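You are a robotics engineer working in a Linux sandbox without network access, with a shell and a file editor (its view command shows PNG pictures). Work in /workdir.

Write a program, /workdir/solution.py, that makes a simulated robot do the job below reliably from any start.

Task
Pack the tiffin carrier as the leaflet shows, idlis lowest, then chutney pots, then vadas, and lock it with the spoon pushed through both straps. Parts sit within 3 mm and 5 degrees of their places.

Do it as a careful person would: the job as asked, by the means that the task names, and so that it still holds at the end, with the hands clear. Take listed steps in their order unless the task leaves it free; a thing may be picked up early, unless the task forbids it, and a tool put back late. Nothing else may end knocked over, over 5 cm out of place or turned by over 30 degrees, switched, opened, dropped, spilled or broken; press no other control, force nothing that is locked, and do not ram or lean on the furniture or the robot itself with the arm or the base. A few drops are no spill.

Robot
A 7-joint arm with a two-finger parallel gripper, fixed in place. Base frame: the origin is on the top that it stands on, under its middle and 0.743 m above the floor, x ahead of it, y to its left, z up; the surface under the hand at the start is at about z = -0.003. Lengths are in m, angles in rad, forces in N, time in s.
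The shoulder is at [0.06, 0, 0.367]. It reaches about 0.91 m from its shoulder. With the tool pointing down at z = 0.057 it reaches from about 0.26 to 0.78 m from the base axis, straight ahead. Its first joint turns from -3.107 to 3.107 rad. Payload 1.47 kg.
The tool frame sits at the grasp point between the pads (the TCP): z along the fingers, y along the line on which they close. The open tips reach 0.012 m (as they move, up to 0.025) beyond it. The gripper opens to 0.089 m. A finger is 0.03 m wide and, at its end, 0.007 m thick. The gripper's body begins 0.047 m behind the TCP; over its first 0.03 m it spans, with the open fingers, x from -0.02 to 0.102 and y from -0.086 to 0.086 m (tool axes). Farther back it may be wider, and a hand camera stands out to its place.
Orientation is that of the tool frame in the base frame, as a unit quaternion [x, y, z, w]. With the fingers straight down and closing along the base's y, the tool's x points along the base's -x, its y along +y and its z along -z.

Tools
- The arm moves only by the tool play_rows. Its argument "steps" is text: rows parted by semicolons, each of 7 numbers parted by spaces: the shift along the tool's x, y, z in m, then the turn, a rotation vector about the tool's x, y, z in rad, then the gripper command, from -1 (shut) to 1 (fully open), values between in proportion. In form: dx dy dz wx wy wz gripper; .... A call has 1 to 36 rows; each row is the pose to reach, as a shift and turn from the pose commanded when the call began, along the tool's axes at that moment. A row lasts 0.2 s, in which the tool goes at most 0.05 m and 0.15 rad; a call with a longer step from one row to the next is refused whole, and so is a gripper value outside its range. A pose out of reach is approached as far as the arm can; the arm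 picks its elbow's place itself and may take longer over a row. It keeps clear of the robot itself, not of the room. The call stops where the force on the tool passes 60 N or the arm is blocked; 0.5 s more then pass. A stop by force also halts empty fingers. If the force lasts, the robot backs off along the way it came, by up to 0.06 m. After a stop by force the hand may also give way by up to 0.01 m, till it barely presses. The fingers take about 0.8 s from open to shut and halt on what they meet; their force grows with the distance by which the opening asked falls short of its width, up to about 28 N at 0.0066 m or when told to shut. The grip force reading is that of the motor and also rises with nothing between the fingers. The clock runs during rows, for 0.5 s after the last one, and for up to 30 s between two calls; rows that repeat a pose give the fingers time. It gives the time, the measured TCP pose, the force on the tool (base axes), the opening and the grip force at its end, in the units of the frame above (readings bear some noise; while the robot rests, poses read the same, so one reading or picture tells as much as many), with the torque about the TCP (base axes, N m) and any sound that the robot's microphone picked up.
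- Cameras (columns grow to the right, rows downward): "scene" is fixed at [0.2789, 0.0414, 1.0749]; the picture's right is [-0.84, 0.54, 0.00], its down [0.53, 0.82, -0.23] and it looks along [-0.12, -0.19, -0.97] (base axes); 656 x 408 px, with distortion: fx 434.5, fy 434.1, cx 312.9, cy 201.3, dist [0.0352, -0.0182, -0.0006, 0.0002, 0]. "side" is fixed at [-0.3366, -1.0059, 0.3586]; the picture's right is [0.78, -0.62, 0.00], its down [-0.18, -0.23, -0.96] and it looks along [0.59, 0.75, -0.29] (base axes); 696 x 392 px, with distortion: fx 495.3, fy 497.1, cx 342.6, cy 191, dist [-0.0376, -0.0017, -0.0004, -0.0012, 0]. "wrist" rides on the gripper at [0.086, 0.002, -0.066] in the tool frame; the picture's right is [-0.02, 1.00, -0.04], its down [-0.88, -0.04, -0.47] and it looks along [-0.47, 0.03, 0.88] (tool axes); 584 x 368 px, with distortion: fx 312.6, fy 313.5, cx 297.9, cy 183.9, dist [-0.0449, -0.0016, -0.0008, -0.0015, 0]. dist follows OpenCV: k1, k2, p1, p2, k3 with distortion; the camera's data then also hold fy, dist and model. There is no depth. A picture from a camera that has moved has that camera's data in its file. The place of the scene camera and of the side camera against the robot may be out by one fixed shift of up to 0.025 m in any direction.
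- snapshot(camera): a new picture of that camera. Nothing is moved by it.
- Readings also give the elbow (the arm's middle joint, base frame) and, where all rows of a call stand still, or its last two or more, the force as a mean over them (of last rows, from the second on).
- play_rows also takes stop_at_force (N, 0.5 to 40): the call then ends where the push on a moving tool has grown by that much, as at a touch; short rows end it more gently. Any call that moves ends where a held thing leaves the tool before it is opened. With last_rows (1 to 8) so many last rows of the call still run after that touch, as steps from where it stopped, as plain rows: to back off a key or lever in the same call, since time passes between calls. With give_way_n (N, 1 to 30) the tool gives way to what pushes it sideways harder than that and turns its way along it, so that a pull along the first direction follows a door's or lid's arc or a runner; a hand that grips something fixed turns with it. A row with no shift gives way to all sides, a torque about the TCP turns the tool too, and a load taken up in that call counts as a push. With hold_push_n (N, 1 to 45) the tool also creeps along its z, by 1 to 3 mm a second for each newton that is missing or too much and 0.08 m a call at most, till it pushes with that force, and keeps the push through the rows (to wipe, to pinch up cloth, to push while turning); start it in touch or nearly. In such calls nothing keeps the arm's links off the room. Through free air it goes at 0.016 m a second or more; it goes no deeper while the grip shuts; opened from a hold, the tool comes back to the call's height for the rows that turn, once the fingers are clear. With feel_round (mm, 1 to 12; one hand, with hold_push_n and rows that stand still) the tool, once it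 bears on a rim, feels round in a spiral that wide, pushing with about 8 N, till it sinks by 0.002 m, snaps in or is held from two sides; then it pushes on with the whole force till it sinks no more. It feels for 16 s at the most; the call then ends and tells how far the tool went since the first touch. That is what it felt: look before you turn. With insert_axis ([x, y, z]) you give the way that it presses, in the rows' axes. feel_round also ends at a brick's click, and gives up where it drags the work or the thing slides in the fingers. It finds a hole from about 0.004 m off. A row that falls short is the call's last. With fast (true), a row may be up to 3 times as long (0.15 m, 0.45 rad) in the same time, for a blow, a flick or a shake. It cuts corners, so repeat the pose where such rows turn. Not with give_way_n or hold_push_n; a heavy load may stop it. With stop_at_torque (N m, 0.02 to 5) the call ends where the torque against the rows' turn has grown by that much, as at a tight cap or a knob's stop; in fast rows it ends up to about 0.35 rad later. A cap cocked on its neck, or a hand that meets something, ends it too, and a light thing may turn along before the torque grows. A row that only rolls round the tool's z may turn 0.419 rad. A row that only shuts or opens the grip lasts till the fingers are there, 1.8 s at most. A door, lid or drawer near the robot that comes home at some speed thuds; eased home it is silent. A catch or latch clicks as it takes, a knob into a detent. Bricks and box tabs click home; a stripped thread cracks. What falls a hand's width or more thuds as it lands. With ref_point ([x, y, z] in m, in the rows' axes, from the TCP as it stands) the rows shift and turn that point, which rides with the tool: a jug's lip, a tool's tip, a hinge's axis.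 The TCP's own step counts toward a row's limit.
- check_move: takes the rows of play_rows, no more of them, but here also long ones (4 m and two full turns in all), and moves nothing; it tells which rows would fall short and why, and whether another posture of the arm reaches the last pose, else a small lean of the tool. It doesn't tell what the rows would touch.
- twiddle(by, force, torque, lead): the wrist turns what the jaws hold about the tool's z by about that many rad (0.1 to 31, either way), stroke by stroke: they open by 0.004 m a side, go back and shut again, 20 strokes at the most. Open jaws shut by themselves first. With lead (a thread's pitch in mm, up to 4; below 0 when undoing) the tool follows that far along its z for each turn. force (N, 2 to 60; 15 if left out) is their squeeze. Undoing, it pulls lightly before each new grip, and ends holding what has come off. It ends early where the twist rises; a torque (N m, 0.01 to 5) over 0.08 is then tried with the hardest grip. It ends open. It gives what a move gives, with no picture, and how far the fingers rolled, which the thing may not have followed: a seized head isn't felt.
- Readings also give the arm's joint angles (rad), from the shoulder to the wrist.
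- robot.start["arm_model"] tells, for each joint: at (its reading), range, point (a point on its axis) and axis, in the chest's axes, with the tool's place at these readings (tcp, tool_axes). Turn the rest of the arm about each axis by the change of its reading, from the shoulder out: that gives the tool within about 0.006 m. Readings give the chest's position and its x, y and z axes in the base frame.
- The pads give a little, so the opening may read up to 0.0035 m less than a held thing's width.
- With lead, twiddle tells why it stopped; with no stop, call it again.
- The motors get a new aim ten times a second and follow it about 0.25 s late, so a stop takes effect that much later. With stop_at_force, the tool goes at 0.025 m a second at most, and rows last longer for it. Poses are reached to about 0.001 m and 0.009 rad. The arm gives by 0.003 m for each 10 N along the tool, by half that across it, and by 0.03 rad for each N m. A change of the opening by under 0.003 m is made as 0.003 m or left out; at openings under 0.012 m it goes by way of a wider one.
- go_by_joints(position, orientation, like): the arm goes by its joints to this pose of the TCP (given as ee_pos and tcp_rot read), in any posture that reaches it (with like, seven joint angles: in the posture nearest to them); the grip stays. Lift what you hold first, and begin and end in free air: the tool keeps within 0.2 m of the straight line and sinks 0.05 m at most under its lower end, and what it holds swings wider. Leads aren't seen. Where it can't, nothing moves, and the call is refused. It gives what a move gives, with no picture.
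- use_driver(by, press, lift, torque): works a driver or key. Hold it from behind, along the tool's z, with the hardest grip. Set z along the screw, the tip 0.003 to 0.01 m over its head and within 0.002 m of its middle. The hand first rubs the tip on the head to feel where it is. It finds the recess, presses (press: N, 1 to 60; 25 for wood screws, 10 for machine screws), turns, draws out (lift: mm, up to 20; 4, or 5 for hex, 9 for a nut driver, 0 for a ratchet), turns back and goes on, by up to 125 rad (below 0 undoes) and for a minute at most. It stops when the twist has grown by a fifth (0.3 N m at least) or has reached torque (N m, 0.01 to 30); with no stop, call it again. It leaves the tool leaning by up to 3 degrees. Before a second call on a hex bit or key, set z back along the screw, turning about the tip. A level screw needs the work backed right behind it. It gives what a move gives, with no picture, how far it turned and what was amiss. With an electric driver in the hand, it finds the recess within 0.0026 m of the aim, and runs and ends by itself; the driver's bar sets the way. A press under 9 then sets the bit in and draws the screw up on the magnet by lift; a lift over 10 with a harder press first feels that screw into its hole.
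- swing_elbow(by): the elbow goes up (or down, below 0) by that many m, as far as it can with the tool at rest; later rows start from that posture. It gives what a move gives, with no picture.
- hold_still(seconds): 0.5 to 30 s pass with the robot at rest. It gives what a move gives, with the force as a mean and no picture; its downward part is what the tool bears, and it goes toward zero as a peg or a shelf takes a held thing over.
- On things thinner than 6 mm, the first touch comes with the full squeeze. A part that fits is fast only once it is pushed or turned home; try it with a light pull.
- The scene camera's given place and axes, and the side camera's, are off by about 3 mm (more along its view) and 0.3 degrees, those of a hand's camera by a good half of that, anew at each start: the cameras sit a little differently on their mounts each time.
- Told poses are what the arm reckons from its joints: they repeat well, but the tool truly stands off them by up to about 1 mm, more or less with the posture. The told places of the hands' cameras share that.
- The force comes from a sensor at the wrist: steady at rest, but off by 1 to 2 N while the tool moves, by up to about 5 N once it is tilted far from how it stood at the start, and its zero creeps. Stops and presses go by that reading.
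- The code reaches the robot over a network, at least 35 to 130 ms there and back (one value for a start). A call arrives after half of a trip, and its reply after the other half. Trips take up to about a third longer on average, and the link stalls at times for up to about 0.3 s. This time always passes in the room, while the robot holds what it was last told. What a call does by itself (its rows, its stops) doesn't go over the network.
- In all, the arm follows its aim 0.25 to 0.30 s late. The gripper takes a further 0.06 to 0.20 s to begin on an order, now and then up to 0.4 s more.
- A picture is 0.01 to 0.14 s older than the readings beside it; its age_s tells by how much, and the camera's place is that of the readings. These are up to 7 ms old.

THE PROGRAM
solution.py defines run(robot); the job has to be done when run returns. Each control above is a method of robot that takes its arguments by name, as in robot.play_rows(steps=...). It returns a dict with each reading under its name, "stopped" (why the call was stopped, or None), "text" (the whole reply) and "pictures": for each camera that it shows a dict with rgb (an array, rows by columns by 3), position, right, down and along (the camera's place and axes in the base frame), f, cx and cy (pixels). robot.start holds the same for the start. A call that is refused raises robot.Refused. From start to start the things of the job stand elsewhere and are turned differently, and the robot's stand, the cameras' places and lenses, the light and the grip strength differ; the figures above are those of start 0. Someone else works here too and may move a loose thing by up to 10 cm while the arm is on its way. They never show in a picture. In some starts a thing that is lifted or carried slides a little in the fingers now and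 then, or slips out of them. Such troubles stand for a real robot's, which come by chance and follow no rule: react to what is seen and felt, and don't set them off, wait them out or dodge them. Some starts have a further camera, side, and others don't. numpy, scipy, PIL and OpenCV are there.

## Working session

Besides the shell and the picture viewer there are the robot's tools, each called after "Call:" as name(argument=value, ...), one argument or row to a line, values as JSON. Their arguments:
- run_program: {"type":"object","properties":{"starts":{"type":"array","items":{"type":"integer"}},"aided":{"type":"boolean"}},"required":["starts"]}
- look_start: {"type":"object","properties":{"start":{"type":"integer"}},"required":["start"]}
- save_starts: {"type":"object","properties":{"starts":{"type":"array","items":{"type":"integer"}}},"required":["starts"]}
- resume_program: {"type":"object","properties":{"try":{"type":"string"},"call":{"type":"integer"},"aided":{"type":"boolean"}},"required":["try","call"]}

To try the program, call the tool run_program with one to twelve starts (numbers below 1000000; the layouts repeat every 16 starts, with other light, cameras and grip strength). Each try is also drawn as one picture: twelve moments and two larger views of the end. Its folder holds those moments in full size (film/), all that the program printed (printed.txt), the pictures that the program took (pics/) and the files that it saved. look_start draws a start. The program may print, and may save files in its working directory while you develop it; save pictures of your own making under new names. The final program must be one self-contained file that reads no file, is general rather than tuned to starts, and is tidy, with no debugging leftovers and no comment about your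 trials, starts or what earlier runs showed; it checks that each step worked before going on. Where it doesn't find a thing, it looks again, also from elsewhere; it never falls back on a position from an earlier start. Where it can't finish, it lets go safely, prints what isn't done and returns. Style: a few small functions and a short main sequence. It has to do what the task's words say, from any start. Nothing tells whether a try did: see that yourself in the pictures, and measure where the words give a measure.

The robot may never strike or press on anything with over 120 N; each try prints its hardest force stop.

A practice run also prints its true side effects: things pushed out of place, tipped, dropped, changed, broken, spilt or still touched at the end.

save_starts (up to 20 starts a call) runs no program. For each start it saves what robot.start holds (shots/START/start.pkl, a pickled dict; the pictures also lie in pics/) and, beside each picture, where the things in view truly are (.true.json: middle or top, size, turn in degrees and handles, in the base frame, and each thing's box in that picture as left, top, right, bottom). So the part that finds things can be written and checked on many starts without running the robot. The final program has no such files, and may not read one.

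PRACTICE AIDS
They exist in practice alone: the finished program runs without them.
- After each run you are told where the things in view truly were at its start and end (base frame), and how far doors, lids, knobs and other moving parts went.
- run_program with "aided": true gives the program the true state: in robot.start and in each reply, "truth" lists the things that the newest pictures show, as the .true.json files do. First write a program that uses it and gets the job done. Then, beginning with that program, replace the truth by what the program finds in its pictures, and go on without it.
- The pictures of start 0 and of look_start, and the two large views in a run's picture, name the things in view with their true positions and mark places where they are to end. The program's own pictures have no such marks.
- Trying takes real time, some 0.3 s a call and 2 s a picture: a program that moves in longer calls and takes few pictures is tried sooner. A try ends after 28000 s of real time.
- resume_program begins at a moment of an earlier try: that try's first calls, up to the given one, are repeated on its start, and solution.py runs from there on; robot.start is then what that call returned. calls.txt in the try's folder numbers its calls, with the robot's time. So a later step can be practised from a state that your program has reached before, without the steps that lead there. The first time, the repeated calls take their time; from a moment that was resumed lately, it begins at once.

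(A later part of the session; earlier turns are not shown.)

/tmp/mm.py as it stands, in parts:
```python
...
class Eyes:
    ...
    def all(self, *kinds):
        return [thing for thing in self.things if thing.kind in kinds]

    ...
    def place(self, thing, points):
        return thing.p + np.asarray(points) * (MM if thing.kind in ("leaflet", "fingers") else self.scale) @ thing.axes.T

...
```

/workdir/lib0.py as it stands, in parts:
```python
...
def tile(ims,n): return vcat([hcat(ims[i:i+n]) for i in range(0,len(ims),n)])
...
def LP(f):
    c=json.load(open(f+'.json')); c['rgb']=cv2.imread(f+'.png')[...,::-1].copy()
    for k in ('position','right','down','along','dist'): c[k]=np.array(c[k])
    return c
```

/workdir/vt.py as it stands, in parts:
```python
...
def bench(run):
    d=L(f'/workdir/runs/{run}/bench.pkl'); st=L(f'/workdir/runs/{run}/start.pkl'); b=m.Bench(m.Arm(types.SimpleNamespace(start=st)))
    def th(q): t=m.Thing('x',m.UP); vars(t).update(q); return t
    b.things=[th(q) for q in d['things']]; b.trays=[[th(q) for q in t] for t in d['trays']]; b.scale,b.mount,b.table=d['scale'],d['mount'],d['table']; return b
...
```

```bash
cd /workdir && cat src/task.py; cat src/dbg.py
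```

```text
Grasp = namedtuple("Grasp", "ahead side height lean width turns")
Plan = namedtuple("Plan", "cost thing grasp pick_turn spare put_turn drop")
LAYERS = (("idli", 33, (45, 135, 225, 315)), ("pot", 31, (30, 150, 270)), ("vada", 31, (30, 150, 270)))
STRAP_TOP, LOCKED, DRAWN, TIP = 175, np.array([103, 0, 148]), 165, np.array([-189, 0, 13])


def steps():
    """What goes where in the frame, in the leaflet's order."""
    for level, (food, radius, angles) in enumerate(LAYERS):
        yield "tin", (4 + 40 * level) * UP
        for angle in angles:
            yield food, radius * unit(angle) + (10 + 40 * level) * UP
    yield from (("lid", 124 * UP), ("handle", 152 * UP), ("spoon", LOCKED))


def grasps(kind, scale):
    """Ways to hold a thing: the fingertips' place from its foot, the lean, its width, the hand's turns against it."""
    turns = np.arange(0, 360, 5.0 if kind in FOOD else 10.0)
    for lean in (-14, -6, 0, 6, 12, 20) if kind in FOOD else (-15, 0, 12, 22, 33):
        slope = np.sin(np.radians(lean)) * MM
        if kind == "tin":
            yield from (Grasp(-13 * slope, side * scale, 46 * scale - 0.025, lean, 3 * scale, turns) for side in (60, -60))
        elif kind == "lid":
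            yield Grasp(-6 * slope, 0, 13 * scale + 14 * abs(slope), lean, 32 * scale, turns)
        elif kind == "handle":
            yield Grasp(-14 * slope, 0, 42 * scale - 0.014, lean, 14 * scale, (0, 180))
        elif kind == "spoon":
            yield from (Grasp(-6 * slope, 0, 8 * scale + 6 * abs(slope), lean, 34 * scale, (end,)) for end in (0, 180))
        else:
            width, height = {"idli": (42, 5), "pot": (46, 14), "vada": (47, 4)}[kind]
            yield from (Grasp(ahead * MM, 0, height * scale + 6 * abs(slope), lean, width * scale, turns) for ahead in (-6, 0, 6))


def grasp_pose(p, grasp, yaw):
    pose = Pose(p + grasp.ahead * unit(yaw) + grasp.side * unit(yaw + 90) + grasp.height * UP, yaw, grasp.lean)
    return shifted(pose, -tip_depth(grasp.width) * tool_axes(pose)[:, 2])


def alike(a, b):
    return np.linalg.norm(a.p - b.p) < 0.03 and abs(wrap(a.yaw - b.yaw)) < 20 and abs(a.lean - b.lean) < 10


class Packer:
    def __init__(self, robot):
        self.arm = Arm(robot)
        self.bench = Bench(self.arm)
        self.hold, self.tried, self.failed = None, None, []

    def best_turn(self, places, yaw, grasp, spare, points, room):
        """The cost of the turn that leaves the hand most room at all these places, and that turn."""
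        boxes, costs = hand_boxes(grasp.width + spare, grasp.width), []
        wanted = np.repeat([room, 6 * MM], [5, 11])
        for poses in ([grasp_pose(p, grasp, yaw + by) for p in places] for by in grasp.turns):
            costs.append(max(10 * max(1 - (clearances(pose, boxes, points) / wanted).min(), 0) ** 2
                             + self.arm.strain(pose) + 8 * sum(alike(pose, other) for other in self.failed) for pose in poses))
        return min(costs), grasp.turns[np.argmin(costs)]

    def plan(self, things, place):
        """Which of these like things to take, and how, to bring it to the place."""
        bench, kind, puts = self.bench, things[0].kind, []
        way = np.array([bench.target(kind, place + back * unit(0)) for back in ((0, 80, DRAWN) if kind == "spoon" else (0,))])
        points = np.vstack([bench.obstacles(p, things[0]) for p in way])
        for grasp in grasps(kind, bench.scale):
            for drop in (0, 0.006, 0.01, 0.014) if kind in SOFT else (0,):
                cost, put_turn = self.best_turn(way + drop * UP, bench.frame.yaw, grasp, 0.004, points, 2 * MM)
                puts.append((cost + 400 * drop + abs(grasp.lean) / 10, grasp, put_turn, drop))
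                if cost < 2:
                    break
        best = Plan(np.inf, *[None] * 6)
        for thing in things:
            points = bench.obstacles(thing.p, thing)
            for (put_cost, grasp, put_turn, drop), spare in itertools.product(sorted(puts, key=lambda p: p[0]), (0.014, 0.007)):
                if put_cost + 300 * (0.014 - spare) < best.cost:
                    cost, pick_turn = self.best_turn([thing.p], thing.yaw, grasp, spare, points, 3 * MM)
                    plan = Plan(cost + put_cost + 300 * (0.014 - spare), thing, grasp, pick_turn, spare, put_turn, drop)
                    best = min(best, plan, key=lambda p: p.cost)
        return best

    def choose_side(self):
        """Decides from which side the spoon will go in; the frame's x axis then points there."""
        frame, costs = self.bench.frame, {}
        for yaw in (frame.yaw, frame.yaw + 180):
            frame.axes = turn(yaw)
            costs[yaw] = self.plan(self.bench.all("spoon"), LOCKED).cost
        frame.axes = turn(min(costs, key=costs.get))
        log('sides', costs)  #DBG

    def squeeze_gently(self, width):
        """Shuts the fingers just far enough to hold soft food."""
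        arm, opening = self.arm, width - 0.8 * MM
        for _ in range(8):
            arm.grip(opening)
            arm.rest()
            force = arm.last["finger_force"]
            if 2.2 < force < 5.5:
                return
            tighter = min(1.2 * MM, (3.7 - force) / 2700) if arm.gap < opening + 3 * MM else 0
            arm.grip(opening + 4 * MM)
            opening -= tighter
        raise Lost("nothing is between the fingers")

    def pick(self, thing, plan):
        arm, bench, views = self.arm, self.bench, []
        self.tried = pose = grasp_pose(thing.p, plan.grasp, thing.yaw + plan.pick_turn)
        arm.travel(shifted(pose, 0.1 * UP), pose)
        for height, step, least in ((0.03, 0.005, 0.95), (0, 0.003, 0.75)):
            views.append(bench.look())
            if not bench.track(thing, views, 0.012, least):
                raise Lost(f"the {thing.kind} is not where it was")
            pose = grasp_pose(thing.p, plan.grasp, thing.yaw + plan.pick_turn)
            if height:
                arm.grip(plan.grasp.width + plan.spare)
            arm.move(at_height(pose, arm.p[2]))
            if arm.move(shifted(pose, height * UP), step, stop_at_force=4) and arm.p[2] > pose.p[2] + 2 * MM:
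                raise Trouble(f"something is in the way of the {thing.kind}")
        if thing.kind in SOFT:
            self.squeeze_gently(plan.grasp.width)
        else:
            arm.grip(0.0)
        if not bench.track(thing, [bench.look()], 0.004, 0.4) or not arm.holding() or abs(arm.gap - plan.grasp.width) > 0.006:
            raise Lost(f"the {thing.kind} is not between the fingers")
        self.note_hold(thing)
        self.origin = pose
        if thing.kind == "spoon":
            self.draw_out(thing)
        arm.move(shifted(arm.pose, 0.05 * UP), 0.01)

    def draw_out(self, spoon):
        """Lifts the spoon off its rests and draws its tip from under the robot's stand."""
        self.arm.keep_off = 0.38
        self.arm.move(shifted(self.arm.pose, 0.016 * UP), 0.004)
        tip, along, by = self.bench.place(spoon, TIP), spoon.axes[:, 0], 0.0
        while by < 0.1 and np.all(abs(tip + by * along)[:2] < STAND[:, :2].max(0) + 0.015):
            by += 0.005
        self.arm.move(shifted(self.arm.pose, by * along), 0.01)

    def note_hold(self, thing):
        self.hold = (thing.p - self.arm.p) @ self.arm.axes, self.arm.axes.T @ thing.axes

    def carried(self, thing):
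        thing.p, thing.axes = self.arm.p + self.arm.axes @ self.hold[0], self.arm.axes @ self.hold[1]

    def check_hold(self, thing, view):
        """Measures how the thing sits in the fingers."""
        self.carried(thing)
        if not self.arm.holding():
            raise Lost(f"the {thing.kind} slipped out of the fingers")
        before = thing.p
        if not self.bench.track(thing, [view], 0.008, 0.5) or span(thing.p - before) > 2 * MM:
            log('SLID')  #DBG
            self.bench.track(thing, [view], 0.008, 0.4, rise=3, tilt=0 if thing.kind in FOOD else 3)
        self.note_hold(thing)

    def aim(self, thing, place):
        """The pose of the hand that brings the held thing to its place."""
        self.carried(thing)
        pose = self.arm.pose
        spin = 0 if thing.kind in ROUND else wrap(self.bench.frame.yaw - thing.yaw, 180)
        return Pose(self.bench.target(thing.kind, place) + turn(spin) @ (pose.p - thing.p), pose.yaw + spin, pose.lean)

    def bring(self, thing, place, plan, height):
        """Carries the thing to a height over its place, and looks at both."""
        arm, bench = self.arm, self.bench
        for _ in range(3):
            self.tried = grasp_pose(bench.target(thing.kind, place), plan.grasp, bench.frame.yaw + plan.put_turn)
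            back = DRAWN * bench.scale * bench.frame.axes[:, 0] * (thing.kind == "spoon")
            arm.travel(*[shifted(self.tried, by) for by in (height * UP, height * UP + back, back, 0)])
            view = bench.look()
            self.check_hold(thing, view)
            if bench.track_carrier([view]):
                return view
            bench.find_again(bench.frame, [bench.frame.p])
        raise Trouble("the frame is not to be seen")

    def put(self, thing, place, plan):
        arm, bench = self.arm, self.bench
        over = (STRAP_TOP - place[2]) * bench.scale
        views = [self.bring(thing, place, plan, over + 0.03)]
        goal = self.aim(thing, place)
        arm.move(at_height(goal, arm.p[2]))
        if arm.move(shifted(goal, (over + 0.005 if thing.kind == "handle" else plan.drop + 0.012) * UP), 0.01, stop_at_force=4):
            raise Trouble(f"the {thing.kind} does not go in")
        views.append(bench.look())
        self.check_hold(thing, views[-1])
        bench.track_carrier(views)
        goal = self.aim(thing, place)
        arm.move(at_height(goal, arm.p[2]))
        if thing.kind in FOOD:
            arm.move(shifted(goal, (plan.drop + 0.5 * MM) * UP), 0.002, stop_at_force=3)
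        else:
            arm.move(shifted(goal, -0.005 * UP), 0.001, stop_at_force=3)
            log('seat', (arm.p[2] - goal.p[2]) / MM)  #DBG
            if arm.p[2] > goal.p[2] + 0.003:
                raise Trouble(f"the {thing.kind} does not seat")
        self.let_go(thing)

    def thread(self, spoon, place, plan):
        arm, bench = self.arm, self.bench
        self.bring(spoon, place, plan, 0.085)
        save_state(self)  #DBG
        x, y = bench.frame.axes.T[:2]
        arm.move(self.aim(spoon, place + [146, 0, 85]))
        arm.move(self.aim(spoon, place + [146, 0, 24]), 0.005)
        self.check_hold(spoon, bench.look())
        arm.move(self.aim(spoon, place + [146, 0, 24]), 0.005)
        f0 = arm.rest(); m0 = np.array(arm.last["moment"])
        for k in range(16):
            arm.move(shifted(arm.pose, -MM * UP))
            f = arm.rest(); dm = (arm.last["moment"] - m0) @ y
            self.carried(spoon)
            log('feel %.1f dM %.3f dF %.2f' % (bench.local(bench.frame, spoon.p)[2] - 148, dm, (f - f0)[2]))
            if dm > 0.1:
                break
        dz = bench.local(bench.frame, spoon.p)[2] - 148 - 16 + 1
        arm.move(self.aim(spoon, place + [146, 0, 24 + dz]))
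        arm.move(self.aim(spoon, place + [DRAWN, 0, 24 + dz]))
        arm.move(self.aim(spoon, place + [DRAWN, 0, dz]))
        f0 = arm.rest()
        for back in (152, 147, 140, 90, 25, 20, 15, 8, 0):
            arm.move(self.aim(spoon, place + [back, 0, dz]), 0.003, stop_at_force=3)
            f = (arm.rest() - f0) @ bench.frame.axes
            log('push', back, np.round(f, 2), np.round((arm.last["moment"] - m0) @ bench.frame.axes, 2))
            if f[0] > 1.5:
                raise RuntimeError('blocked')
        arm.keep_off = 0.28
        self.let_go(spoon)

    def let_go(self, thing):
        if self.hold:
            self.carried(thing)
        self.hold = None
        self.arm.grip(min(self.arm.gap + (0.005 if thing.kind in FOOD else 0.012), OPEN))
        self.arm.rest()
        self.arm.move(shifted(self.arm.pose, 0.03 * UP), 0.01)
        self.arm.move(at_height(self.arm.pose, max(CLEAR_Z, self.arm.p[2] + 0.03)))
        self.arm.grip(OPEN)

    def in_place(self, thing, place):
        bench, view = self.bench, self.bench.look()
        thing.p[2], thing.axes = bench.target(thing.kind, place)[2], turn(thing.yaw)
        bench.track_carrier([view])
        if not bench.track(thing, [view], 0.008, 0.6):
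            raise Lost(f"the {thing.kind} is not where it was put")
        off = thing.p - bench.target(thing.kind, place)
        result(bench, thing, place, off)  #DBG
        return True or np.linalg.norm(off) < 2.5 * MM

    def recover(self, thing, trouble):
        """Brings back what is still held, clears the hand and finds the thing again."""
        arm, bench = self.arm, self.bench
        print(f"Starting over with the {thing.kind}: {trouble}")
        log('TROUBLE', trouble)  #DBG
        spots = [arm.p, thing.p, bench.frame.p]
        if not isinstance(trouble, Lost):
            self.failed.append(self.tried)
        if self.hold and arm.holding():
            arm.travel(shifted(self.origin, 0.05 * UP), self.origin)
            arm.move(self.origin, 0.002, stop_at_force=3)
            spots.insert(0, arm.p)
        self.let_go(thing)
        arm.keep_off = 0.28
        bench.find_again(thing, spots)

    def pack(self, kind, place):
        bench = self.bench
        choice = [thing for thing in bench.all(kind) if thing not in bench.packed]
        for _ in range(5):
            plan = self.plan(choice, place)
            thing = plan.thing
            save_state(self)  #DBG
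            log('PLAN', thing, 'c%.1f' % plan.cost, np.array(plan.grasp[:5]), np.array(plan[3:]))  #DBG
            try:
                self.pick(thing, plan)
                (self.thread if kind == "spoon" else self.put)(thing, place, plan)
                if self.in_place(thing, place):
                    bench.packed.append(thing)
                    return
            except Trouble as trouble:
                self.recover(thing, trouble)
            if span(thing.p - bench.frame.p) < 0.07:
                choice = [thing]
        raise Trouble(f"the {kind} does not get into place")


def run(robot):
    packer = Packer(robot)
    packer.bench.survey()
    report(packer.bench)  #DBG
    packer.choose_side()
    for kind, place in steps():
        packer.pack(kind, place)


import pickle, time, traceback
_log = open('log.txt', 'w', buffering=1)
np.set_printoptions(precision=4, suppress=True, linewidth=200)
def log(*a): print(*a, file=_log)
class Spy:
    def __init__(s, r): s.r = r; s.start = r.start; s.Refused = r.Refused; s.n = 0; s.k = 0; s.last = r.start; s.truth = r.start.get('truth'); pickle.dump(dict(r.start), open('start.pkl', 'wb'))
    def __getattr__(s, name):
        def f(**kw):
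            s.k += 1
            try: o = getattr(s.r, name)(**kw)
            except s.Refused as e:
                s.k -= 1; log('   #%d REFUSED' % s.k, name, e); raise
            if o.get('truth'): s.truth = o['truth']
            if name == 'snapshot':
                c = dict(o['pictures'][kw['camera']]); l = s.last
                c.update(ee=l['ee_pos'], rot=l['tcp_rot'], truth=o.get('truth'), q=l['joint angles'], gap=l['finger_gap'], cam=kw['camera'], call=s.k)
                pickle.dump(c, open('s%03d.pkl' % s.n, 'wb')); log('   #%d snap s%03d' % (s.k, s.n)); s.n += 1
            elif 'ee_pos' in o:
                s.last = o; A = Rotation.from_quat(o['tcp_rot']).as_matrix()
                log('   #%d' % s.k, name[:4], kw['steps'].count(';') + 1 if 'steps' in kw else '', *['%s=%s' % (k[:7], v) for k, v in kw.items() if k not in ('steps', 'seconds', 'like', 'position', 'orientation')], 't%.0f' % o['time_s'], np.round(np.array(o['ee_pos']) * 1000, 1),
                    'y%.1f l%.1f r%.1f' % (wrap(heading(A[:, 1]) - 90), np.degrees(np.arctan2(A[2, 0], -A[2, 2])), np.degrees(A[2, 1])), 'F', o.get('mean force', o['force']), 'M', o['moment'], 'g%.1f/%.1f' % (o['finger_gap'] * 1000, o['finger_force']),
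                    *(['q', np.round(o['joint angles'], 1)] if name != 'hold_still' else []), o['stopped'] or '', *[k for k in o if k.startswith(('out of', 'sound', 'hear'))], *[l for l in o['text'].split('\n') if 'thud' in l or 'click' in l])
            else: log('   #%d' % s.k, name, o['text'][:300])
            return o
        return f
_run = run
def run(robot):
    global SPY
    SPY = Spy(robot); t = time.process_time()
    try: _run(SPY)
    except Exception: log(traceback.format_exc()); print(traceback.format_exc()[-600:])
    log('cpu', time.process_time() - t)
Thing.__repr__ = lambda s: '%s%s y%.1f t%.1f s%.2f' % (s.kind, np.round(s.p * 1000, 1), s.yaw, s.tilt, s.score)
def true_of(t):
    c = [(np.array([*q['centre'][:2], q['foot_top_z'][0]]), q) for q in SPY.truth or [] if q['name'].split()[-1] == t.kind]
    if not c: return 'no truth'
    p, q = min(c, key=lambda c: np.linalg.norm(c[0] - t.p))
    return 'ERR %s tilt%s' % (np.round((t.p - p) * 1000, 1), q['tilt']) + (' dyaw%.1f' % wrap(t.yaw - q['yaw'], 180) if t.kind in ('frame', 'handle') else '')
def report(b):
    SPY.truth = SPY.start.get('truth')
    for t in b.things: log('stock', t, true_of(t))
    log('scale', b.scale * 1000, [q['size'][2] / .175 for q in SPY.truth or [] if 'frame' in q['name']], 'table', b.table, 'mount', b.mount * 1000, [[round(r.score, 2) for r in t] for t in b.trays])
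    pickle.dump(dict(things=[vars(t) for t in b.things], trays=[[vars(r) for r in t] for t in b.trays], scale=b.scale, mount=b.mount, table=b.table), open('bench.pkl', 'wb'))
def result(b, t, place, off):
    T = SPY.truth or []; f = [q for q in T if 'frame' in q['name']]; s = ''
    if f and t.kind != 'spoon':
        f = f[0]; yaw = b.frame.yaw + wrap(f['yaw'] - b.frame.yaw, 180); goal = np.array([*f['centre'][:2], f['foot_top_z'][0]]) + turn(yaw) @ place * f['size'][2] / 175
        c = [(np.array([*q['centre'][:2], q['foot_top_z'][0]]) - goal, q['tilt']) for q in T if q['name'].split()[-1] == t.kind]
        if c: d, tilt = min(c, key=lambda c: np.linalg.norm(c[0])); s = 'TRUE %s %.1f tilt%s' % (np.round(d * 1000, 1), np.linalg.norm(d) * 1000, tilt)
    log('RESULT', t.kind, 'seen', np.round(off * 1000, 1), '%.1f' % (np.linalg.norm(off) * 1000), s)
def save_state(k):
    b = k.bench; log('STATE', SPY.k)
    pickle.dump(dict(things=[vars(t) for t in b.things], trays=[[vars(r) for r in t] for t in b.trays], scale=b.scale, mount=b.mount, table=b.table, packed=[b.things.index(t) for t in b.packed], hold=k.hold, model=SPY.start.get('arm_model')), open('state%d.pkl' % SPY.k, 'wb'))
def load_state(robot, path):
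    d = pickle.load(open('/workdir/runs/' + path, 'rb')); robot.start.setdefault('arm_model', d['model']); k = Packer(robot); b = k.bench
    def th(q): t = Thing('x', UP); vars(t).update(q); return t
    b.things = [th(q) for q in d['things']]; b.trays = [[th(q) for q in t] for t in d['trays']]; b.scale, b.mount, b.table = d['scale'], d['mount'], d['table']
    for i in d['packed']: b.load(b.things[i]) if hasattr(b, 'load') else b.packed.append(b.things[i])
    k.hold = d['hold']; k.arm.opening = 0 if k.hold else OPEN
    return k
```

```bash
cd /workdir; ls; cat src/exp.py; cat lg rs bad sq sq2; cat t12.py; cat t11.py
```

```text
__pycache__
ba.py
bad
fcal.py
head.py
lg
lib0.py
mk
mont.py
pics
pm.py
prof.py
rs
runs
shots
solution.py
sq
sq2
src
start0
t1.py
t10.py
t11.py
t12.py
t2.py
t3.py
t4.py
t5.py
t6.py
t7.py
t8.py
t9.py
v
vt.py


def run(robot):
    k = load_state(robot, '019_start0/state241.pkl'); arm, bench = k.arm, k.bench
    def inspect():
        poses = [at_height(Pose(bench.frame.p + 0.061 * unit(yaw), yaw, 18), CLEAR_Z) for yaw in np.arange(0, 360, 15.)]
        arm.travel(min(poses, key=arm.strain)); v = bench.look(); bench.track_carrier([v])
        for t in bench.packed[1:]: bench.track(t, [v], .008, .5)
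    inspect()
    for t, F, gap in zip(bench.packed[1:], (1, 2, 3, 1.5), (0, 0, 0, .014)):
        g = Grasp(0, 0, 20 * bench.scale, 0, gap, np.arange(0, 360, 10.)); c, by = k.best_turn([t.p], 0, g, 0, bench.obstacles(t.p, t), .003)
        pose = grasp_pose(t.p, g, by); arm.grip(gap); arm.travel(shifted(pose, .2 * UP), pose); arm.move(shifted(pose, .004 * UP), .01, stop_at_force=3)
        f0 = arm.rest(); out = []
        for i in range(12):
            arm.move(shifted(arm.pose, -MM * UP)); f = arm.rest() - f0; out.append('%.1f:%.1f' % ((arm.p - pose.p)[2] * 1000, f[2]))
            if f[2] > F: break
        d = unit(heading(t.p - bench.frame.p)) * .003
        arm.move(shifted(arm.pose, d), .001); log('DRAG', c, out, d * 1000, arm.rest() - f0)
        arm.move(at_height(arm.pose, CLEAR_Z), .01)
    arm.grip(OPEN); inspect()
    for F in (.6, 1, 1.5):
        for st in (.001, .003):
            log('FREE', F, st, [arm.move(shifted(arm.pose, s * unit(a)), st, stop_at_force=F) for a in (0, 60, 120) for s in (.03, -.03)])
#!/bin/bash
# lg run [from to]: brief log, or full log between call numbers
f=$(ls -d /workdir/runs/$1*|head -1)/log.txt
if [ -z "$2" ]; then grep -E "^[^ ]|stopped|out of|heard|REFUSED" $f | sed -E 's/ M \[[^]]*\]//; s/; the commanded pose is now the measured one//; s/ +/ /g' | cut -c1-${W:-200}
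else awk -v a=$2 -v b=$3 '{if(match($0,/^   #[0-9]+/)) k=substr($0,5)+0; if(k>=a&&k<=b)print}' $f | sed -E 's/; the commanded pose is now the measured one//; s/ +/ /g' | cut -c1-${W:-220}; fi
#!/usr/bin/env python3
import sys,glob,re
for d in sorted(glob.glob(f'/workdir/runs/{sys.argv[1]}*'),key=lambda s:int(s.split('start')[1])):
    out=[]
    for l in open(d+'/log.txt'):
        g=re.match(r'RESULT (\w+) seen \[.*?\] (\S+)(?: TRUE \[.*?\] (\S+))?',l)
        if g: out.append(g[1][0]+g[2]+('/'+g[3] if g[3] else ''))
        if l.startswith('TROUBLE'): out.append('!')
        if l.startswith('SLID'): out.append('~')
        if l.startswith('NUDGE'): out.append('>')
    print(d.split('start')[1]+':',' '.join(out))
#!/usr/bin/env python3
# bad RUNPREFIX limit kinds: plan, last held error, stops for results worse than limit
import sys,glob,re
for d in sorted(glob.glob(f'/workdir/runs/{sys.argv[1]}*'),key=lambda s:int(s.split('start')[1])):
    for seg in open(d+'/log.txt').read().split('\nPLAN ')[1:]:
        g=re.search(r'RESULT (\w+) seen (\[.*?\]) (\S+) TRUE (\[.*?\]) (\S+)',seg)
        if g and float(g[5])>float(sys.argv[2]):
            L=seg.split('\n'); pl=re.search(r'c\S+ \[.*',L[0])[0]; held=[re.search(r'by (\[.*?\]) ERR (.*)',l).group(2) for l in L if l.startswith('track '+g[1]) and 'ERR' in l]
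            print(re.sub(' +',' ',' '.join([d.split('start')[1],re.search(r'#\d+',seg)[0],g[1],pl,'|',*held[2:-1],'| stops',str(seg.count('stopped')),'| seen',g[2],'true',g[4]])).replace('[ ','['))
#!/usr/bin/env python3
import sys,glob,re
for d in sorted(glob.glob(f'/workdir/runs/{sys.argv[1]}*'),key=lambda s:int(s.split('start')[1])):
    out=[]
    for seg in open(d+'/log.txt').read().split('\nPLAN ')[1:]:
        if seg[:4] in('idli','vada'):
            g=np=[float(x) for x in re.search(r' c\S+ \[(.*?)\]',seg)[1].split()]; G=[(float(a),float(b)) for a,b in re.findall(r'hold.* g([\d.]+)/([\d.]+)',seg)]; A=[float(b) for b in re.findall(r' g[\d.]+/([\d.]+)',seg)]
            H=[i for i,x in enumerate(G) if x[1]>2.2]
            if H: out.append('%s%d:%+.1f/%.1f'%(seg[0],H[0]-1,G[H[0]][0]-g[4]*1000,max(A)))
    print(d.split('start')[1]+':',' '.join(out))
#!/usr/bin/env python3
import sys,glob,re
for a in sys.argv[1:]:
  for d in glob.glob(f'/workdir/runs/{a}'):
    for seg in open(d+'/log.txt').read().split('\nPLAN ')[1:]:
        if seg[:4] in('idli',):
            g=[float(x) for x in re.search(r' c\S+ \[(.*?)\]',seg)[1].split()]
            S=re.findall(r'#(\d+) (\w)\w+ .* g([\d.]+/[\d.]+)',seg); k=next(i for i,s in enumerate(S) if float(s[2].split('/')[0])<g[4]*1000+2)
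            print(a[-7:],'#'+S[k][0],'w%.1f a%.0f h%.1f l%.0f'%(g[4]*1000,g[0]*1000,g[2]*1000,g[3]),' '.join(s[1]+s[2] for s in S[k:-5]))
from vt import *
# true food positions in frame coords (nominal mm) minus nearest place, per snapshot where they changed
run,kind=sys.argv[1:3]; b=bench(run); last=None
import t11; yaw0=t11.state(run,60).frame.yaw
for f in sorted(glob.glob(f'/workdir/runs/{run}/s[0-9]*.pkl')):
    c=L(f); T=c['truth'] or []; fr=[q for q in T if 'frame' in q['name']]
    if not fr: continue
    fr=fr[0]; s=fr['size'][2]/175; A=m.turn(yaw0+m.wrap(fr['yaw']-yaw0,180)); o=np.array([*fr['centre'][:2],fr['foot_top_z'][0]])
    P=[r*m.unit(a) for r,a in ([(33,a) for a in (45,135,225,315)] if kind=='idli' else [(31,a) for a in (30,150,270)])]; out={}
    for q in T:
        if kind in q['name']:
            p=(np.array([*q['centre'][:2],q['foot_top_z'][0]])-o)@A
            if m.span(p)<.06 and p[2]<.16:
                k=np.argmin([m.span(p-x*s) for x in P]); out[k]=tuple(np.round((p-P[k]*s-m.UP*s*{'idli':10,'pot':50,'vada':90}[kind])*1000).astype(int).tolist())
    if out and (not last or len(out)!=len(last) or max(np.abs(np.subtract(out[k],last.get(k,(99,99,99)))).max() for k in out)>1):
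        R=Rot.from_quat(c['rot']).as_matrix(); print(c['call'],'hand %d'%m.wrap(m.heading(R[:,1])-90-yaw0),*[out[k] for k in sorted(out)]); last=out
from vt import *
def state(run,call):
    f=max((int(re.search(r'state(\d+)',f)[1]),f) for f in glob.glob(f'/workdir/runs/{run}/state*.pkl') if int(re.search(r"state(\d+)",f)[1])<=max(call,60))[1]
    d=L(f); b=bench(run)
    def th(q): t=m.Thing('x',m.UP); vars(t).update(q); return t
    b.things=[th(q) for q in d['things']]; b.packed=[b.things[i] for i in d['packed']]; b.mount,b.scale,b.table=d['mount'],d['scale'],d['table']; return b
def moment(run,k):
    c=L(f'/workdir/runs/{run}/s{k:03d}.pkl'); b=state(run,c['call']); v=view(c,b.mount); shown=[]
    for kk,t,_ in tracks(run):
        if kk==k:
            near=[o for o in b.all(t.kind) if np.linalg.norm(o.p-t.p)<.015]
            if near: near[0].p,near[0].axes=t.p,t.axes; t=near[0]
            else: b.things.append(t)
            shown.append(t)
    return b,v,shown
if __name__=='__main__':
    ims=[]; crop=os.environ.get('CROP')
    for a in sys.argv[1:]:
        run,ks=a.split(':')
        for k in map(int,ks.split(',')):
            b,v,shown=moment(run,k); shown=shown or b.things
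            ims.append(draw(v,shown[-1:] if crop=='l' else shown[:1],b,size=400,pad=25) if crop else draw(v,shown,b,float(os.environ.get('Z',1)),False))
    cv2.imwrite('/tmp/a.png',tile(ims,int(os.environ.get('N',3))))
```

View /workdir/start0/pics/000_scene.png

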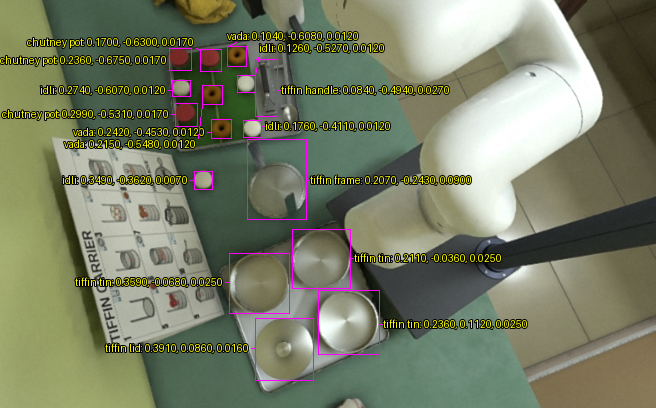

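```bash
cd /workdir && ls -la pics | head -30; ls runs | tr '\n' ' '; cat vt.py; ./rs 019; cat shots/0/pics/*scene*.true.json | head -c 1500
```

```text
total 8
drwxr-xr-x 2 agent agent 4096 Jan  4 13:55 .
drwxr-xr-x 9 agent agent 4096 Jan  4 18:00 ..
002_start0 004_start0 005_start0 006_start0 007_start1 007_start13 007_start3 007_start37 007_start7 007_start9 008_start0 008_start3 009_start0 010_start0 011_start0 011_start3 012_start3 013_start3 014_start3 015_start0 015_start3 015_start7 016_start13 016_start2 017_start0 017_start3 017_start4 018_start4 019_start0 019_start1 019_start13 019_start2 019_start3 019_start4 019_start7 019_start9 020_start1 021_start3 022_start2 023_start2 024_start2 025_start0 import sys,types,time,os
from lib0 import *
m=types.ModuleType('m'); 
def load(*parts):
    src=''.join(open(f'/workdir/src/{p}.py').read() for p in parts); open('/tmp/mm.py','w').write(src); exec(compile(src,'/tmp/mm.py','exec'),m.__dict__)
    m.Thing.__repr__=lambda s:'%s%s y%.1f t%.1f s%.2f'%(s.kind,np.round(s.p*1000,1),s.yaw,s.tilt,s.score)
load('motion','shapes','vision','bench'); m.log=lambda *a:None
np.set_printoptions(precision=2,suppress=True,linewidth=170)
def view(c,mount=np.zeros(6)):
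    a=types.SimpleNamespace(p=np.array(c['ee']),axes=Rot.from_quat(c['rot']).as_matrix(),gap=c['gap']); v=m.View(c,a,mount); v.c=c; v.arm=a; return v
def things(T): return [m.Thing(t['name'].split()[-1],[*t['centre'][:2],t['foot_top_z'][0]],t['yaw']) for t in T]
def survey(r,idx=None):
    mt=np.load(f'/tmp/ba{r}.npy'); C=[L(f) for f in sorted(glob.glob(f'/workdir/runs/007_start{r}/s[0-9]*.pkl'))]
    T=truth(r); u=[t for t in T if 'frame' in t['name']][0]['size'][2]/175
    return [view(c,mt) for i,c in enumerate(C) if idx is None or i in idx],things(T),u
def draw(v,ths,u,zoom=3,crop=True,pad=8,size=None):
    U=[v.project(eyes(u).outline(t,v)[0]) for t in ths]; A=np.vstack(U); H,W=v.clear.shape
    x0,y0=np.clip(A.min(0)-pad,0,[W-20,H-20]).astype(int) if crop else (0,0); x1,y1=np.clip(A.max(0)+pad,20,[W,H]).astype(int) if crop else (W,H)
    if size: zoom=size/max(x1-x0,y1-y0)
    im=cv2.resize(((v.rgb[y0:y1,x0:x1,::-1]/255)**.75*255).astype(np.uint8),None,fx=zoom,fy=zoom,interpolation=cv2.INTER_CUBIC)
    for p,ok in zip(A,v.clear.take(v.cells(*A.T))): cv2.circle(im,tuple((((p-[x0,y0]+.5)*zoom-.5)*16).clip(-1e6,1e6).astype(int).tolist()),18,(0,0,255) if ok else (255,0,0),-1,cv2.LINE_AA,4)
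    return im
def eyes(u):
    if not np.isscalar(u): return u
    e=m.Eyes(None); e.scale=u; return e
def vortho(v,o,a,b,ur,vr,res,grid=.02,gamma=.8):
    c=dict(v.c); A=np.linalg.inv(v.lens)@v.matrix; c.update(position=v.p,right=A[0],down=A[1],along=A[2]); return ortho(c,o,a,b,ur,vr,res,grid,gamma)
def bench(run):
    d=L(f'/workdir/runs/{run}/bench.pkl'); st=L(f'/workdir/runs/{run}/start.pkl'); b=m.Bench(m.Arm(types.SimpleNamespace(start=st)))
    def th(q): t=m.Thing('x',m.UP); vars(t).update(q); return t
    b.things=[th(q) for q in d['things']]; b.trays=[[th(q) for q in t] for t in d['trays']]; b.scale,b.mount,b.table=d['scale'],d['mount'],d['table']; return b
def pics(run,mount,idx): return [view(L(f'/workdir/runs/{run}/s{i:03d}.pkl'),mount) for i in idx]
def errs(b,T):
    TT=things(T); out=[]
    for k in m.COUNTS:
        E=[min((t.p-q.p for q in TT if q.kind==k),key=np.linalg.norm)*1000 for t in b.all(k) if k!='spoon']
        out.append('%s %.2f'%(k,min([t.score for t in b.all(k)]+[9]))+(' %.1f/%+.1f'%(m.span(np.array(E)).max(),np.mean(E,0)[2]) if E else ''))
    f=[t for t in T if 'frame' in t['name']][0]
    return '; '.join(out)+' | sc%.3f tb%+.1f'%(b.scale/f['size'][2]*175,(b.table-f['foot_top_z'][0])*1000)
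import re
def tracks(run):
    "list of (snap index, Thing, step index)"
    out=[]; k=None; step=-1
    for l in open(f'/workdir/runs/{run}/log.txt'):
        if ' snap ' in l: k=int(l.split()[-1][1:])
        if l.startswith('PLAN'): step+=1
        g=re.match(r'(track|LOST) (\w+)\[([^]]*)\] y(\S+)',l)
        if g: out.append((k,m.Thing(g[2],np.array(g[3].split(),float)/1000,float(g[4])),step))
    return out
0: t0.5/1.0 i0.2/1.3 i1.4/1.7 i5.1/4.5 i1.3/1.3 t0.9/1.0 p0.5/0.6 p1.1/0.7 p0.5/0.5 t1.1/0.2 v1.8/1.0 v1.5/1.6 v0.7/1.1 l0.6/1.5 h2.6/1.1 s7.2
1: t1.6/1.4 i7.6/2.2 i2.5/2.8 i2.1/3.1 i2.6/3.2 t1.3/1.5 p0.3/0.6 p0.6/1.8 p1.9/2.4 t0.7/1.0 v1.1/0.6 v0.7/1.8 ~ v3.4/5.2 l1.4/1.4 h0.5/1.4 ! ! ! ! !
2: t0.3/1.0 i1.3/1.2 i1.0/1.6 i1.9/1.1 i7.3/4.5 t0.2/0.5 p0.5/0.9 p1.6/1.1 p1.1/1.2 ! t1.5/1.4 v1.6/1.3 v1.2/0.5 v0.2/1.2 l0.7/2.4 ! ! ! ! !
3: t1.7/1.4 i0.5/1.3 i1.7/1.3 ~ i6.1/6.6 i1.8/2.0 ~ ! t1.0/0.5 p0.1/0.8 p0.4/1.2 ! p0.4/0.5 t1.1/0.7 v1.3/1.2 v0.5/0.3 v1.3/2.0 ! ! l1.0/2.2 h0.7/1.0
4: ~ t1.5/1.4 i2.8/2.7 i2.8/2.6 i4.3/3.5 i1.7/2.3 t0.3/1.1 p1.3/0.5 p0.5/0.7 p0.6/0.9 t0.8/0.0 v0.6/0.8 v0.6/0.8 ! v1.4/1.6 l0.9/1.5 h0.6/0.3 ! s1.9
7: t0.5/1.0 i0.7/1.3 i1.5/1.6 i4.0/4.6 i0.9/1.3 ~ t1.5/0.5 p0.4/1.2 p1.4/1.3 p1.0/1.6 ~ ! t0.9/1.3 v0.8/0.5 v1.3/1.1 ~ ~ v5.2/5.8 l0.1/0.3 h1.4/1.0 s3.2
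9: t0.9/1.2 i1.3/1.4 i3.6/2.5 i0.7/0.6 ! i4.7/2.5 t1.1/0.7 p1.3/1.3 p0.9/0.4 p1.3/1.1 t1.0/1.3 v1.0/0.9 v1.2/1.1 v1.1/1.1 ! ! ! ! !
13: t0.5/1.0 ! i2.7/2.5 ~ ~ i2.4/1.3 i5.6/6.5 i6.1/5.0 t0.6/0.0 p0.9/1.0 ~ p3.3/3.3 p1.0/1.4 ! ! t0.1/0.1 v2.3/1.0 v1.4/2.2 v1.4/1.0 l0.8/1.3 ! h3.2/2.0 ! ! ! ! !
{"time_s": 0.0, "things": [{"name": "tiffin frame", "centre": [0.207, -0.243, 0.09], "size": [0.145, 0.145, 0.187], "yaw": 92.0, "tilt": 0, "foot_top_z": [-0.003, 0.184], "box": [247, 139, 306, 219]}, {"name": "tiffin tin", "centre": [0.211, -0.036, 0.025], "size": [0.131, 0.131, 0.049], "yaw": 81.0, "tilt": 0, "foot_top_z": [0.001, 0.05], "box": [292, 229, 350, 288]}, {"name": "tiffin tin", "centre": [0.359, -0.068, 0.025], "size": [0.131, 0.131, 0.049], "yaw": 123.0, "tilt": 0, "foot_top_z": [0.001, 0.05], "box": [229, 253, 289, 313]}, {"name": "tiffin tin", "centre": [0.236, 0.112, 0.025], "size": [0.131, 0.131, 0.049], "yaw": 77.0, "tilt": 0, "foot_top_z": [0.001, 0.05], "box": [318, 290, 379, 354]}, {"name": "tiffin lid", "centre": [0.391, 0.086, 0.016], "size": [0.133, 0.133, 0.03], "yaw": -177.0, "tilt": 0, "foot_top_z": [0.001, 0.031], "box": [255, 318, 313, 380]}, {"name": "idli", "centre": [0.349, -0.362, 0.007], "size": [0.045, 0.045, 0.021], "yaw": 166.0, "tilt": 0, "foot_top_z": [-0.003, 0.018], "box": [194, 171, 212, 189]}, {"name": "idli", "centre": [0.176, -0.411, 0.012], "size": [0.045, 0.045, 0.021], "yaw": -160.0, "tilt": 0, "foot_top_z": [0.001, 0.022], "box": [243, 120, 261, 137]}, {"name": "idli", "centre": [0.126, -0.527, 0.012], "size": [0.045, 0.045, 0.021], "yaw": -76.0, "tilt": 0, "foot_top_z": [0.001, 0.022], "box": [237, 75, 255, 92]}, {"name": "idli", "centre": [0.274, -0.607, 0.012], "size": [0.045, 0.045, 0.021], "yaw": -150.0, "tilt": 0, "foot
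```

```bash
cd /workdir && ls /tmp/*.png | head -30; cat lib0.py; ls runs/019_start0 | grep -v '^s[0-9]' | tr '\n' ' '; ls runs/002_start0 runs/004_start0 | head -40 | tr '\n' ' '
```

```text
/tmp/a.png
import numpy as np, cv2, pickle, json
from scipy.spatial.transform import Rotation as Rot

def K(c): return np.array([[c['f'],0,c['cx']],[0,c.get('fy',c['f']),c['cy']],[0,0,1.]])
def axes(c):
    A=np.array([c['right'],c['down'],c['along']],float)
    u,_,v=np.linalg.svd(A); return u@v
def proj(c,P):
    P=np.asarray(P,float); q=(P-np.asarray(c['position']))@axes(c).T
    x=q[...,0]/q[...,2]; y=q[...,1]/q[...,2]
    k1,k2,p1,p2,k3=c['dist']; r=x*x+y*y; g=1+k1*r+k2*r*r+k3*r**3
    xd=x*g+2*p1*x*y+p2*(r+2*x*x); yd=y*g+p1*(r+2*y*y)+2*p2*x*y
    return np.stack([c['f']*xd+c['cx'],c['fy']*yd+c['cy']],-1)
def rays(c,uv):
    uv=np.asarray(uv,float).reshape(-1,1,2)
    n=cv2.undistortPoints(uv,K(c),np.asarray(c['dist'],float)).reshape(-1,2)
    return np.c_[n,np.ones(len(n))]@axes(c)
def onz(c,uv,z):
    d=rays(c,uv); p=np.asarray(c['position'])
    return p+d*((z-p[2])/d[:,2:3])
def tri(obs):
    A=np.zeros((3,3));b=np.zeros(3)
    for c,uv in obs:
        d=rays(c,uv)[0]; d/=np.linalg.norm(d); M=np.eye(3)-np.outer(d,d); A+=M; b+=M@np.asarray(c['position'])
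    return np.linalg.solve(A,b)
def start(s): return pickle.load(open(f'/workdir/shots/{s}/start.pkl','rb'))
def truth(s):
    T={}
    for c in start(s)['pictures']:
        for t in json.load(open(f'/workdir/shots/{s}/pics/000_{c}.true.json'))['things']: T[(t['name'],tuple(t['centre']))]=t
    return list(T.values())
def L(f): return pickle.load(open(f,'rb'))
def ortho(c,o,u,v,ur,vr,res,grid=0.01,gamma=1.0):
    o,u,v=[np.asarray(a,float) for a in (o,u,v)]
    U=np.arange(ur[0],ur[1],res); V=np.arange(vr[0],vr[1],res)
    P=o+U[None,:,None]*u+V[:,None,None]*v
    m=proj(c,P).astype(np.float32)
    im=cv2.remap(c['rgb'][...,::-1],m[...,0],m[...,1],cv2.INTER_CUBIC)
    if gamma!=1: im=((im/255.)**gamma*255).astype(np.uint8)
    if grid:
        ov=im.copy()
        for a in np.arange(np.ceil(ur[0]/grid),ur[1]/grid):
            x=int(round((a*grid-ur[0])/res)); cv2.line(ov,(x,0),(x,len(V)),(0,255,255),1)
        for a in np.arange(np.ceil(vr[0]/grid),vr[1]/grid):
            y=int(round((a*grid-vr[0])/res)); cv2.line(ov,(0,y),(len(U),y),(0,255,255),1)
        im=cv2.addWeighted(im,0.8,ov,0.2,0)
        for a in np.arange(np.ceil(ur[0]/grid),ur[1]/grid):
            x=int(round((a*grid-ur[0])/res)); cv2.putText(im,'%d'%round(a*grid*1000),(x-8,10),0,0.33,(255,0,255),1)
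        for a in np.arange(np.ceil(vr[0]/grid),vr[1]/grid):
            y=int(round((a*grid-vr[0])/res)); cv2.putText(im,'%d'%round(a*grid*1000),(0,y+4),0,0.33,(255,0,255),1)
    return im
def hcat(ims):
    h=max(i.shape[0] for i in ims); return np.hstack([np.pad(i,((0,h-i.shape[0]),(0,2),(0,0))) for i in ims])
def vcat(ims):
    w=max(i.shape[1] for i in ims); return np.vstack([np.pad(i,((0,2),(0,w-i.shape[1]),(0,0))) for i in ims])
def tile(ims,n): return vcat([hcat(ims[i:i+n]) for i in range(0,len(ims),n)])
from scipy.optimize import least_squares
import os,glob
def toolcam(c,ee,q):
    R=Rot.from_quat(q).as_matrix(); c=dict(c); c['position']=(c['position']-ee)@R
    for k in('right','down','along'): c[k]=c[k]@R
    return c
def allstarts(): return [s for s in sorted(map(int,os.listdir('/workdir/shots'))) if os.path.exists(f'/workdir/shots/{s}/start.pkl')]
def samp(im,u):
    sh=u.shape[:-1]; u=u.reshape(-1,u.shape[-2],2).astype(np.float32) if u.ndim>2 else u[None].astype(np.float32)
    r=cv2.remap(im,u[...,0],u[...,1],cv2.INTER_LINEAR,borderMode=cv2.BORDER_REPLICATE)
    return r.reshape(sh+im.shape[2:])
def edges(c,P,T,w):
    im=c.setdefault('fl',cv2.GaussianBlur(c['rgb'].astype(np.float32),(0,0),0.7))
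    u=proj(c,P); t=proj(c,P+1e-4*T)-u; n=np.c_[-t[:,1],t[:,0]]; n/=np.linalg.norm(n,axis=1)[:,None]
    s=np.arange(-w-1,w+1.01,0.25); pr=samp(im,u[:,None]+s[None,:,None]*n[:,None])
    g=np.linalg.norm(pr[:,4:]-pr[:,:-4],axis=2); g=cv2.GaussianBlur(g,(5,1),1.2); s=s[2:-2]
    i=np.argmax(g[:,2:-2],1)+2; k=np.arange(len(u)); a,b,e=g[k,i-2],g[k,i],g[k,i+2]
    off=s[i]+0.5*np.clip(0.5*(a-e)/np.minimum(a-2*b+e,-1e-6),-1,1)
    H,W=im.shape[:2]; ok=(u[:,0]>3)&(u[:,1]>3)&(u[:,0]<W-4)&(u[:,1]<H-4)
    return u+off[:,None]*n,n,np.minimum(b/6,1)*ok
def fix0(c):
    "start-0 mount correction"
    c=dict(c); A=axes(c); At=np.array([[-0.019,0.999,-0.043],[-0.880,-0.037,-0.473],[-0.474,0.0285,0.880]]); u,_,v=np.linalg.svd(At); R=A.T@(u@v)
    c['position']=np.array(c['position'])+R@np.array([3.0,-0.1,-0.4])/1000; W=Rot.from_rotvec(R@np.array([2.58,-1.39,-1.73])/1000)
    c['right'],c['down'],c['along']=W.apply(A); return c
def LP(f):
    c=json.load(open(f+'.json')); c['rgb']=cv2.imread(f+'.png')[...,::-1].copy()
    for k in ('position','right','down','along','dist'): c[k]=np.array(c[k])
    return c
bench.pkl calls.txt film film.png log.txt pics printed.txt solution.py start.pkl state113.pkl state157.pkl state198.pkl state241.pkl state284.pkl state320.pkl state356.pkl state37.pkl state392.pkl state436.pkl state476.pkl state520.pkl state562.pkl state598.pkl state634.pkl state659.pkl state72.pkl runs/002_start0: calls.txt film film.png pics printed.txt solution.py  runs/004_start0: calls.txt film film.png pics printed.txt s00.pkl s01.pkl s02.pkl s03.pkl s04.pkl s05.pkl s06.pkl s07.pkl s08.pkl s09.pkl s10.pkl s11.pkl s12.pkl s13.pkl s14.pkl s15.pkl s16.pkl s17.pkl s18.pkl s19.pkl solution.py 
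```

```bash
cd /workdir && cat > t13.py <<'E'
from vt import *
b=bench('019_start0'); lf=b.all('leaflet')[0]; print(lf)
best=[]
for f in sorted(glob.glob('runs/00[2456]_start0/pics/*wrist.png')):
    c=LP(f[:-4]); ctr=b.place(lf,[70,0,140]); d=ctr-c['position']; best.append((d@c['along']/np.linalg.norm(d),np.linalg.norm(d),f))
for x in sorted(best)[::-1][:6]: print(x)
ims=[cv2.resize(cv2.imread(x[2]),None,fx=1.7,fy=1.7,interpolation=cv2.INTER_CUBIC) for x in sorted(best)[::-1][:4]]
cv2.imwrite('/tmp/a.png',tile(ims,2))
E
python3 t13.py
```

```text
leaflet[ 427.4 -263.    -3.5] y-12.0 t0.0 s0.78
(np.float64(0.9781551168317901), np.float64(0.365205073180043), 'runs/002_start0/pics/002_wrist.png')
(np.float64(0.9617803257751081), np.float64(0.22936150796753396), 'runs/002_start0/pics/011_wrist.png')
(np.float64(0.959389566479412), np.float64(0.3168860157550425), 'runs/002_start0/pics/004_wrist.png')
(np.float64(0.9140706563743911), np.float64(0.18158242143782055), 'runs/005_start0/pics/013_wrist.png')
(np.float64(0.9108314779064441), np.float64(0.1904506150195779), 'runs/005_start0/pics/004_wrist.png')
(np.float64(0.8717563828839291), np.float64(0.2673389146723308), 'runs/002_start0/pics/007_wrist.png')
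```

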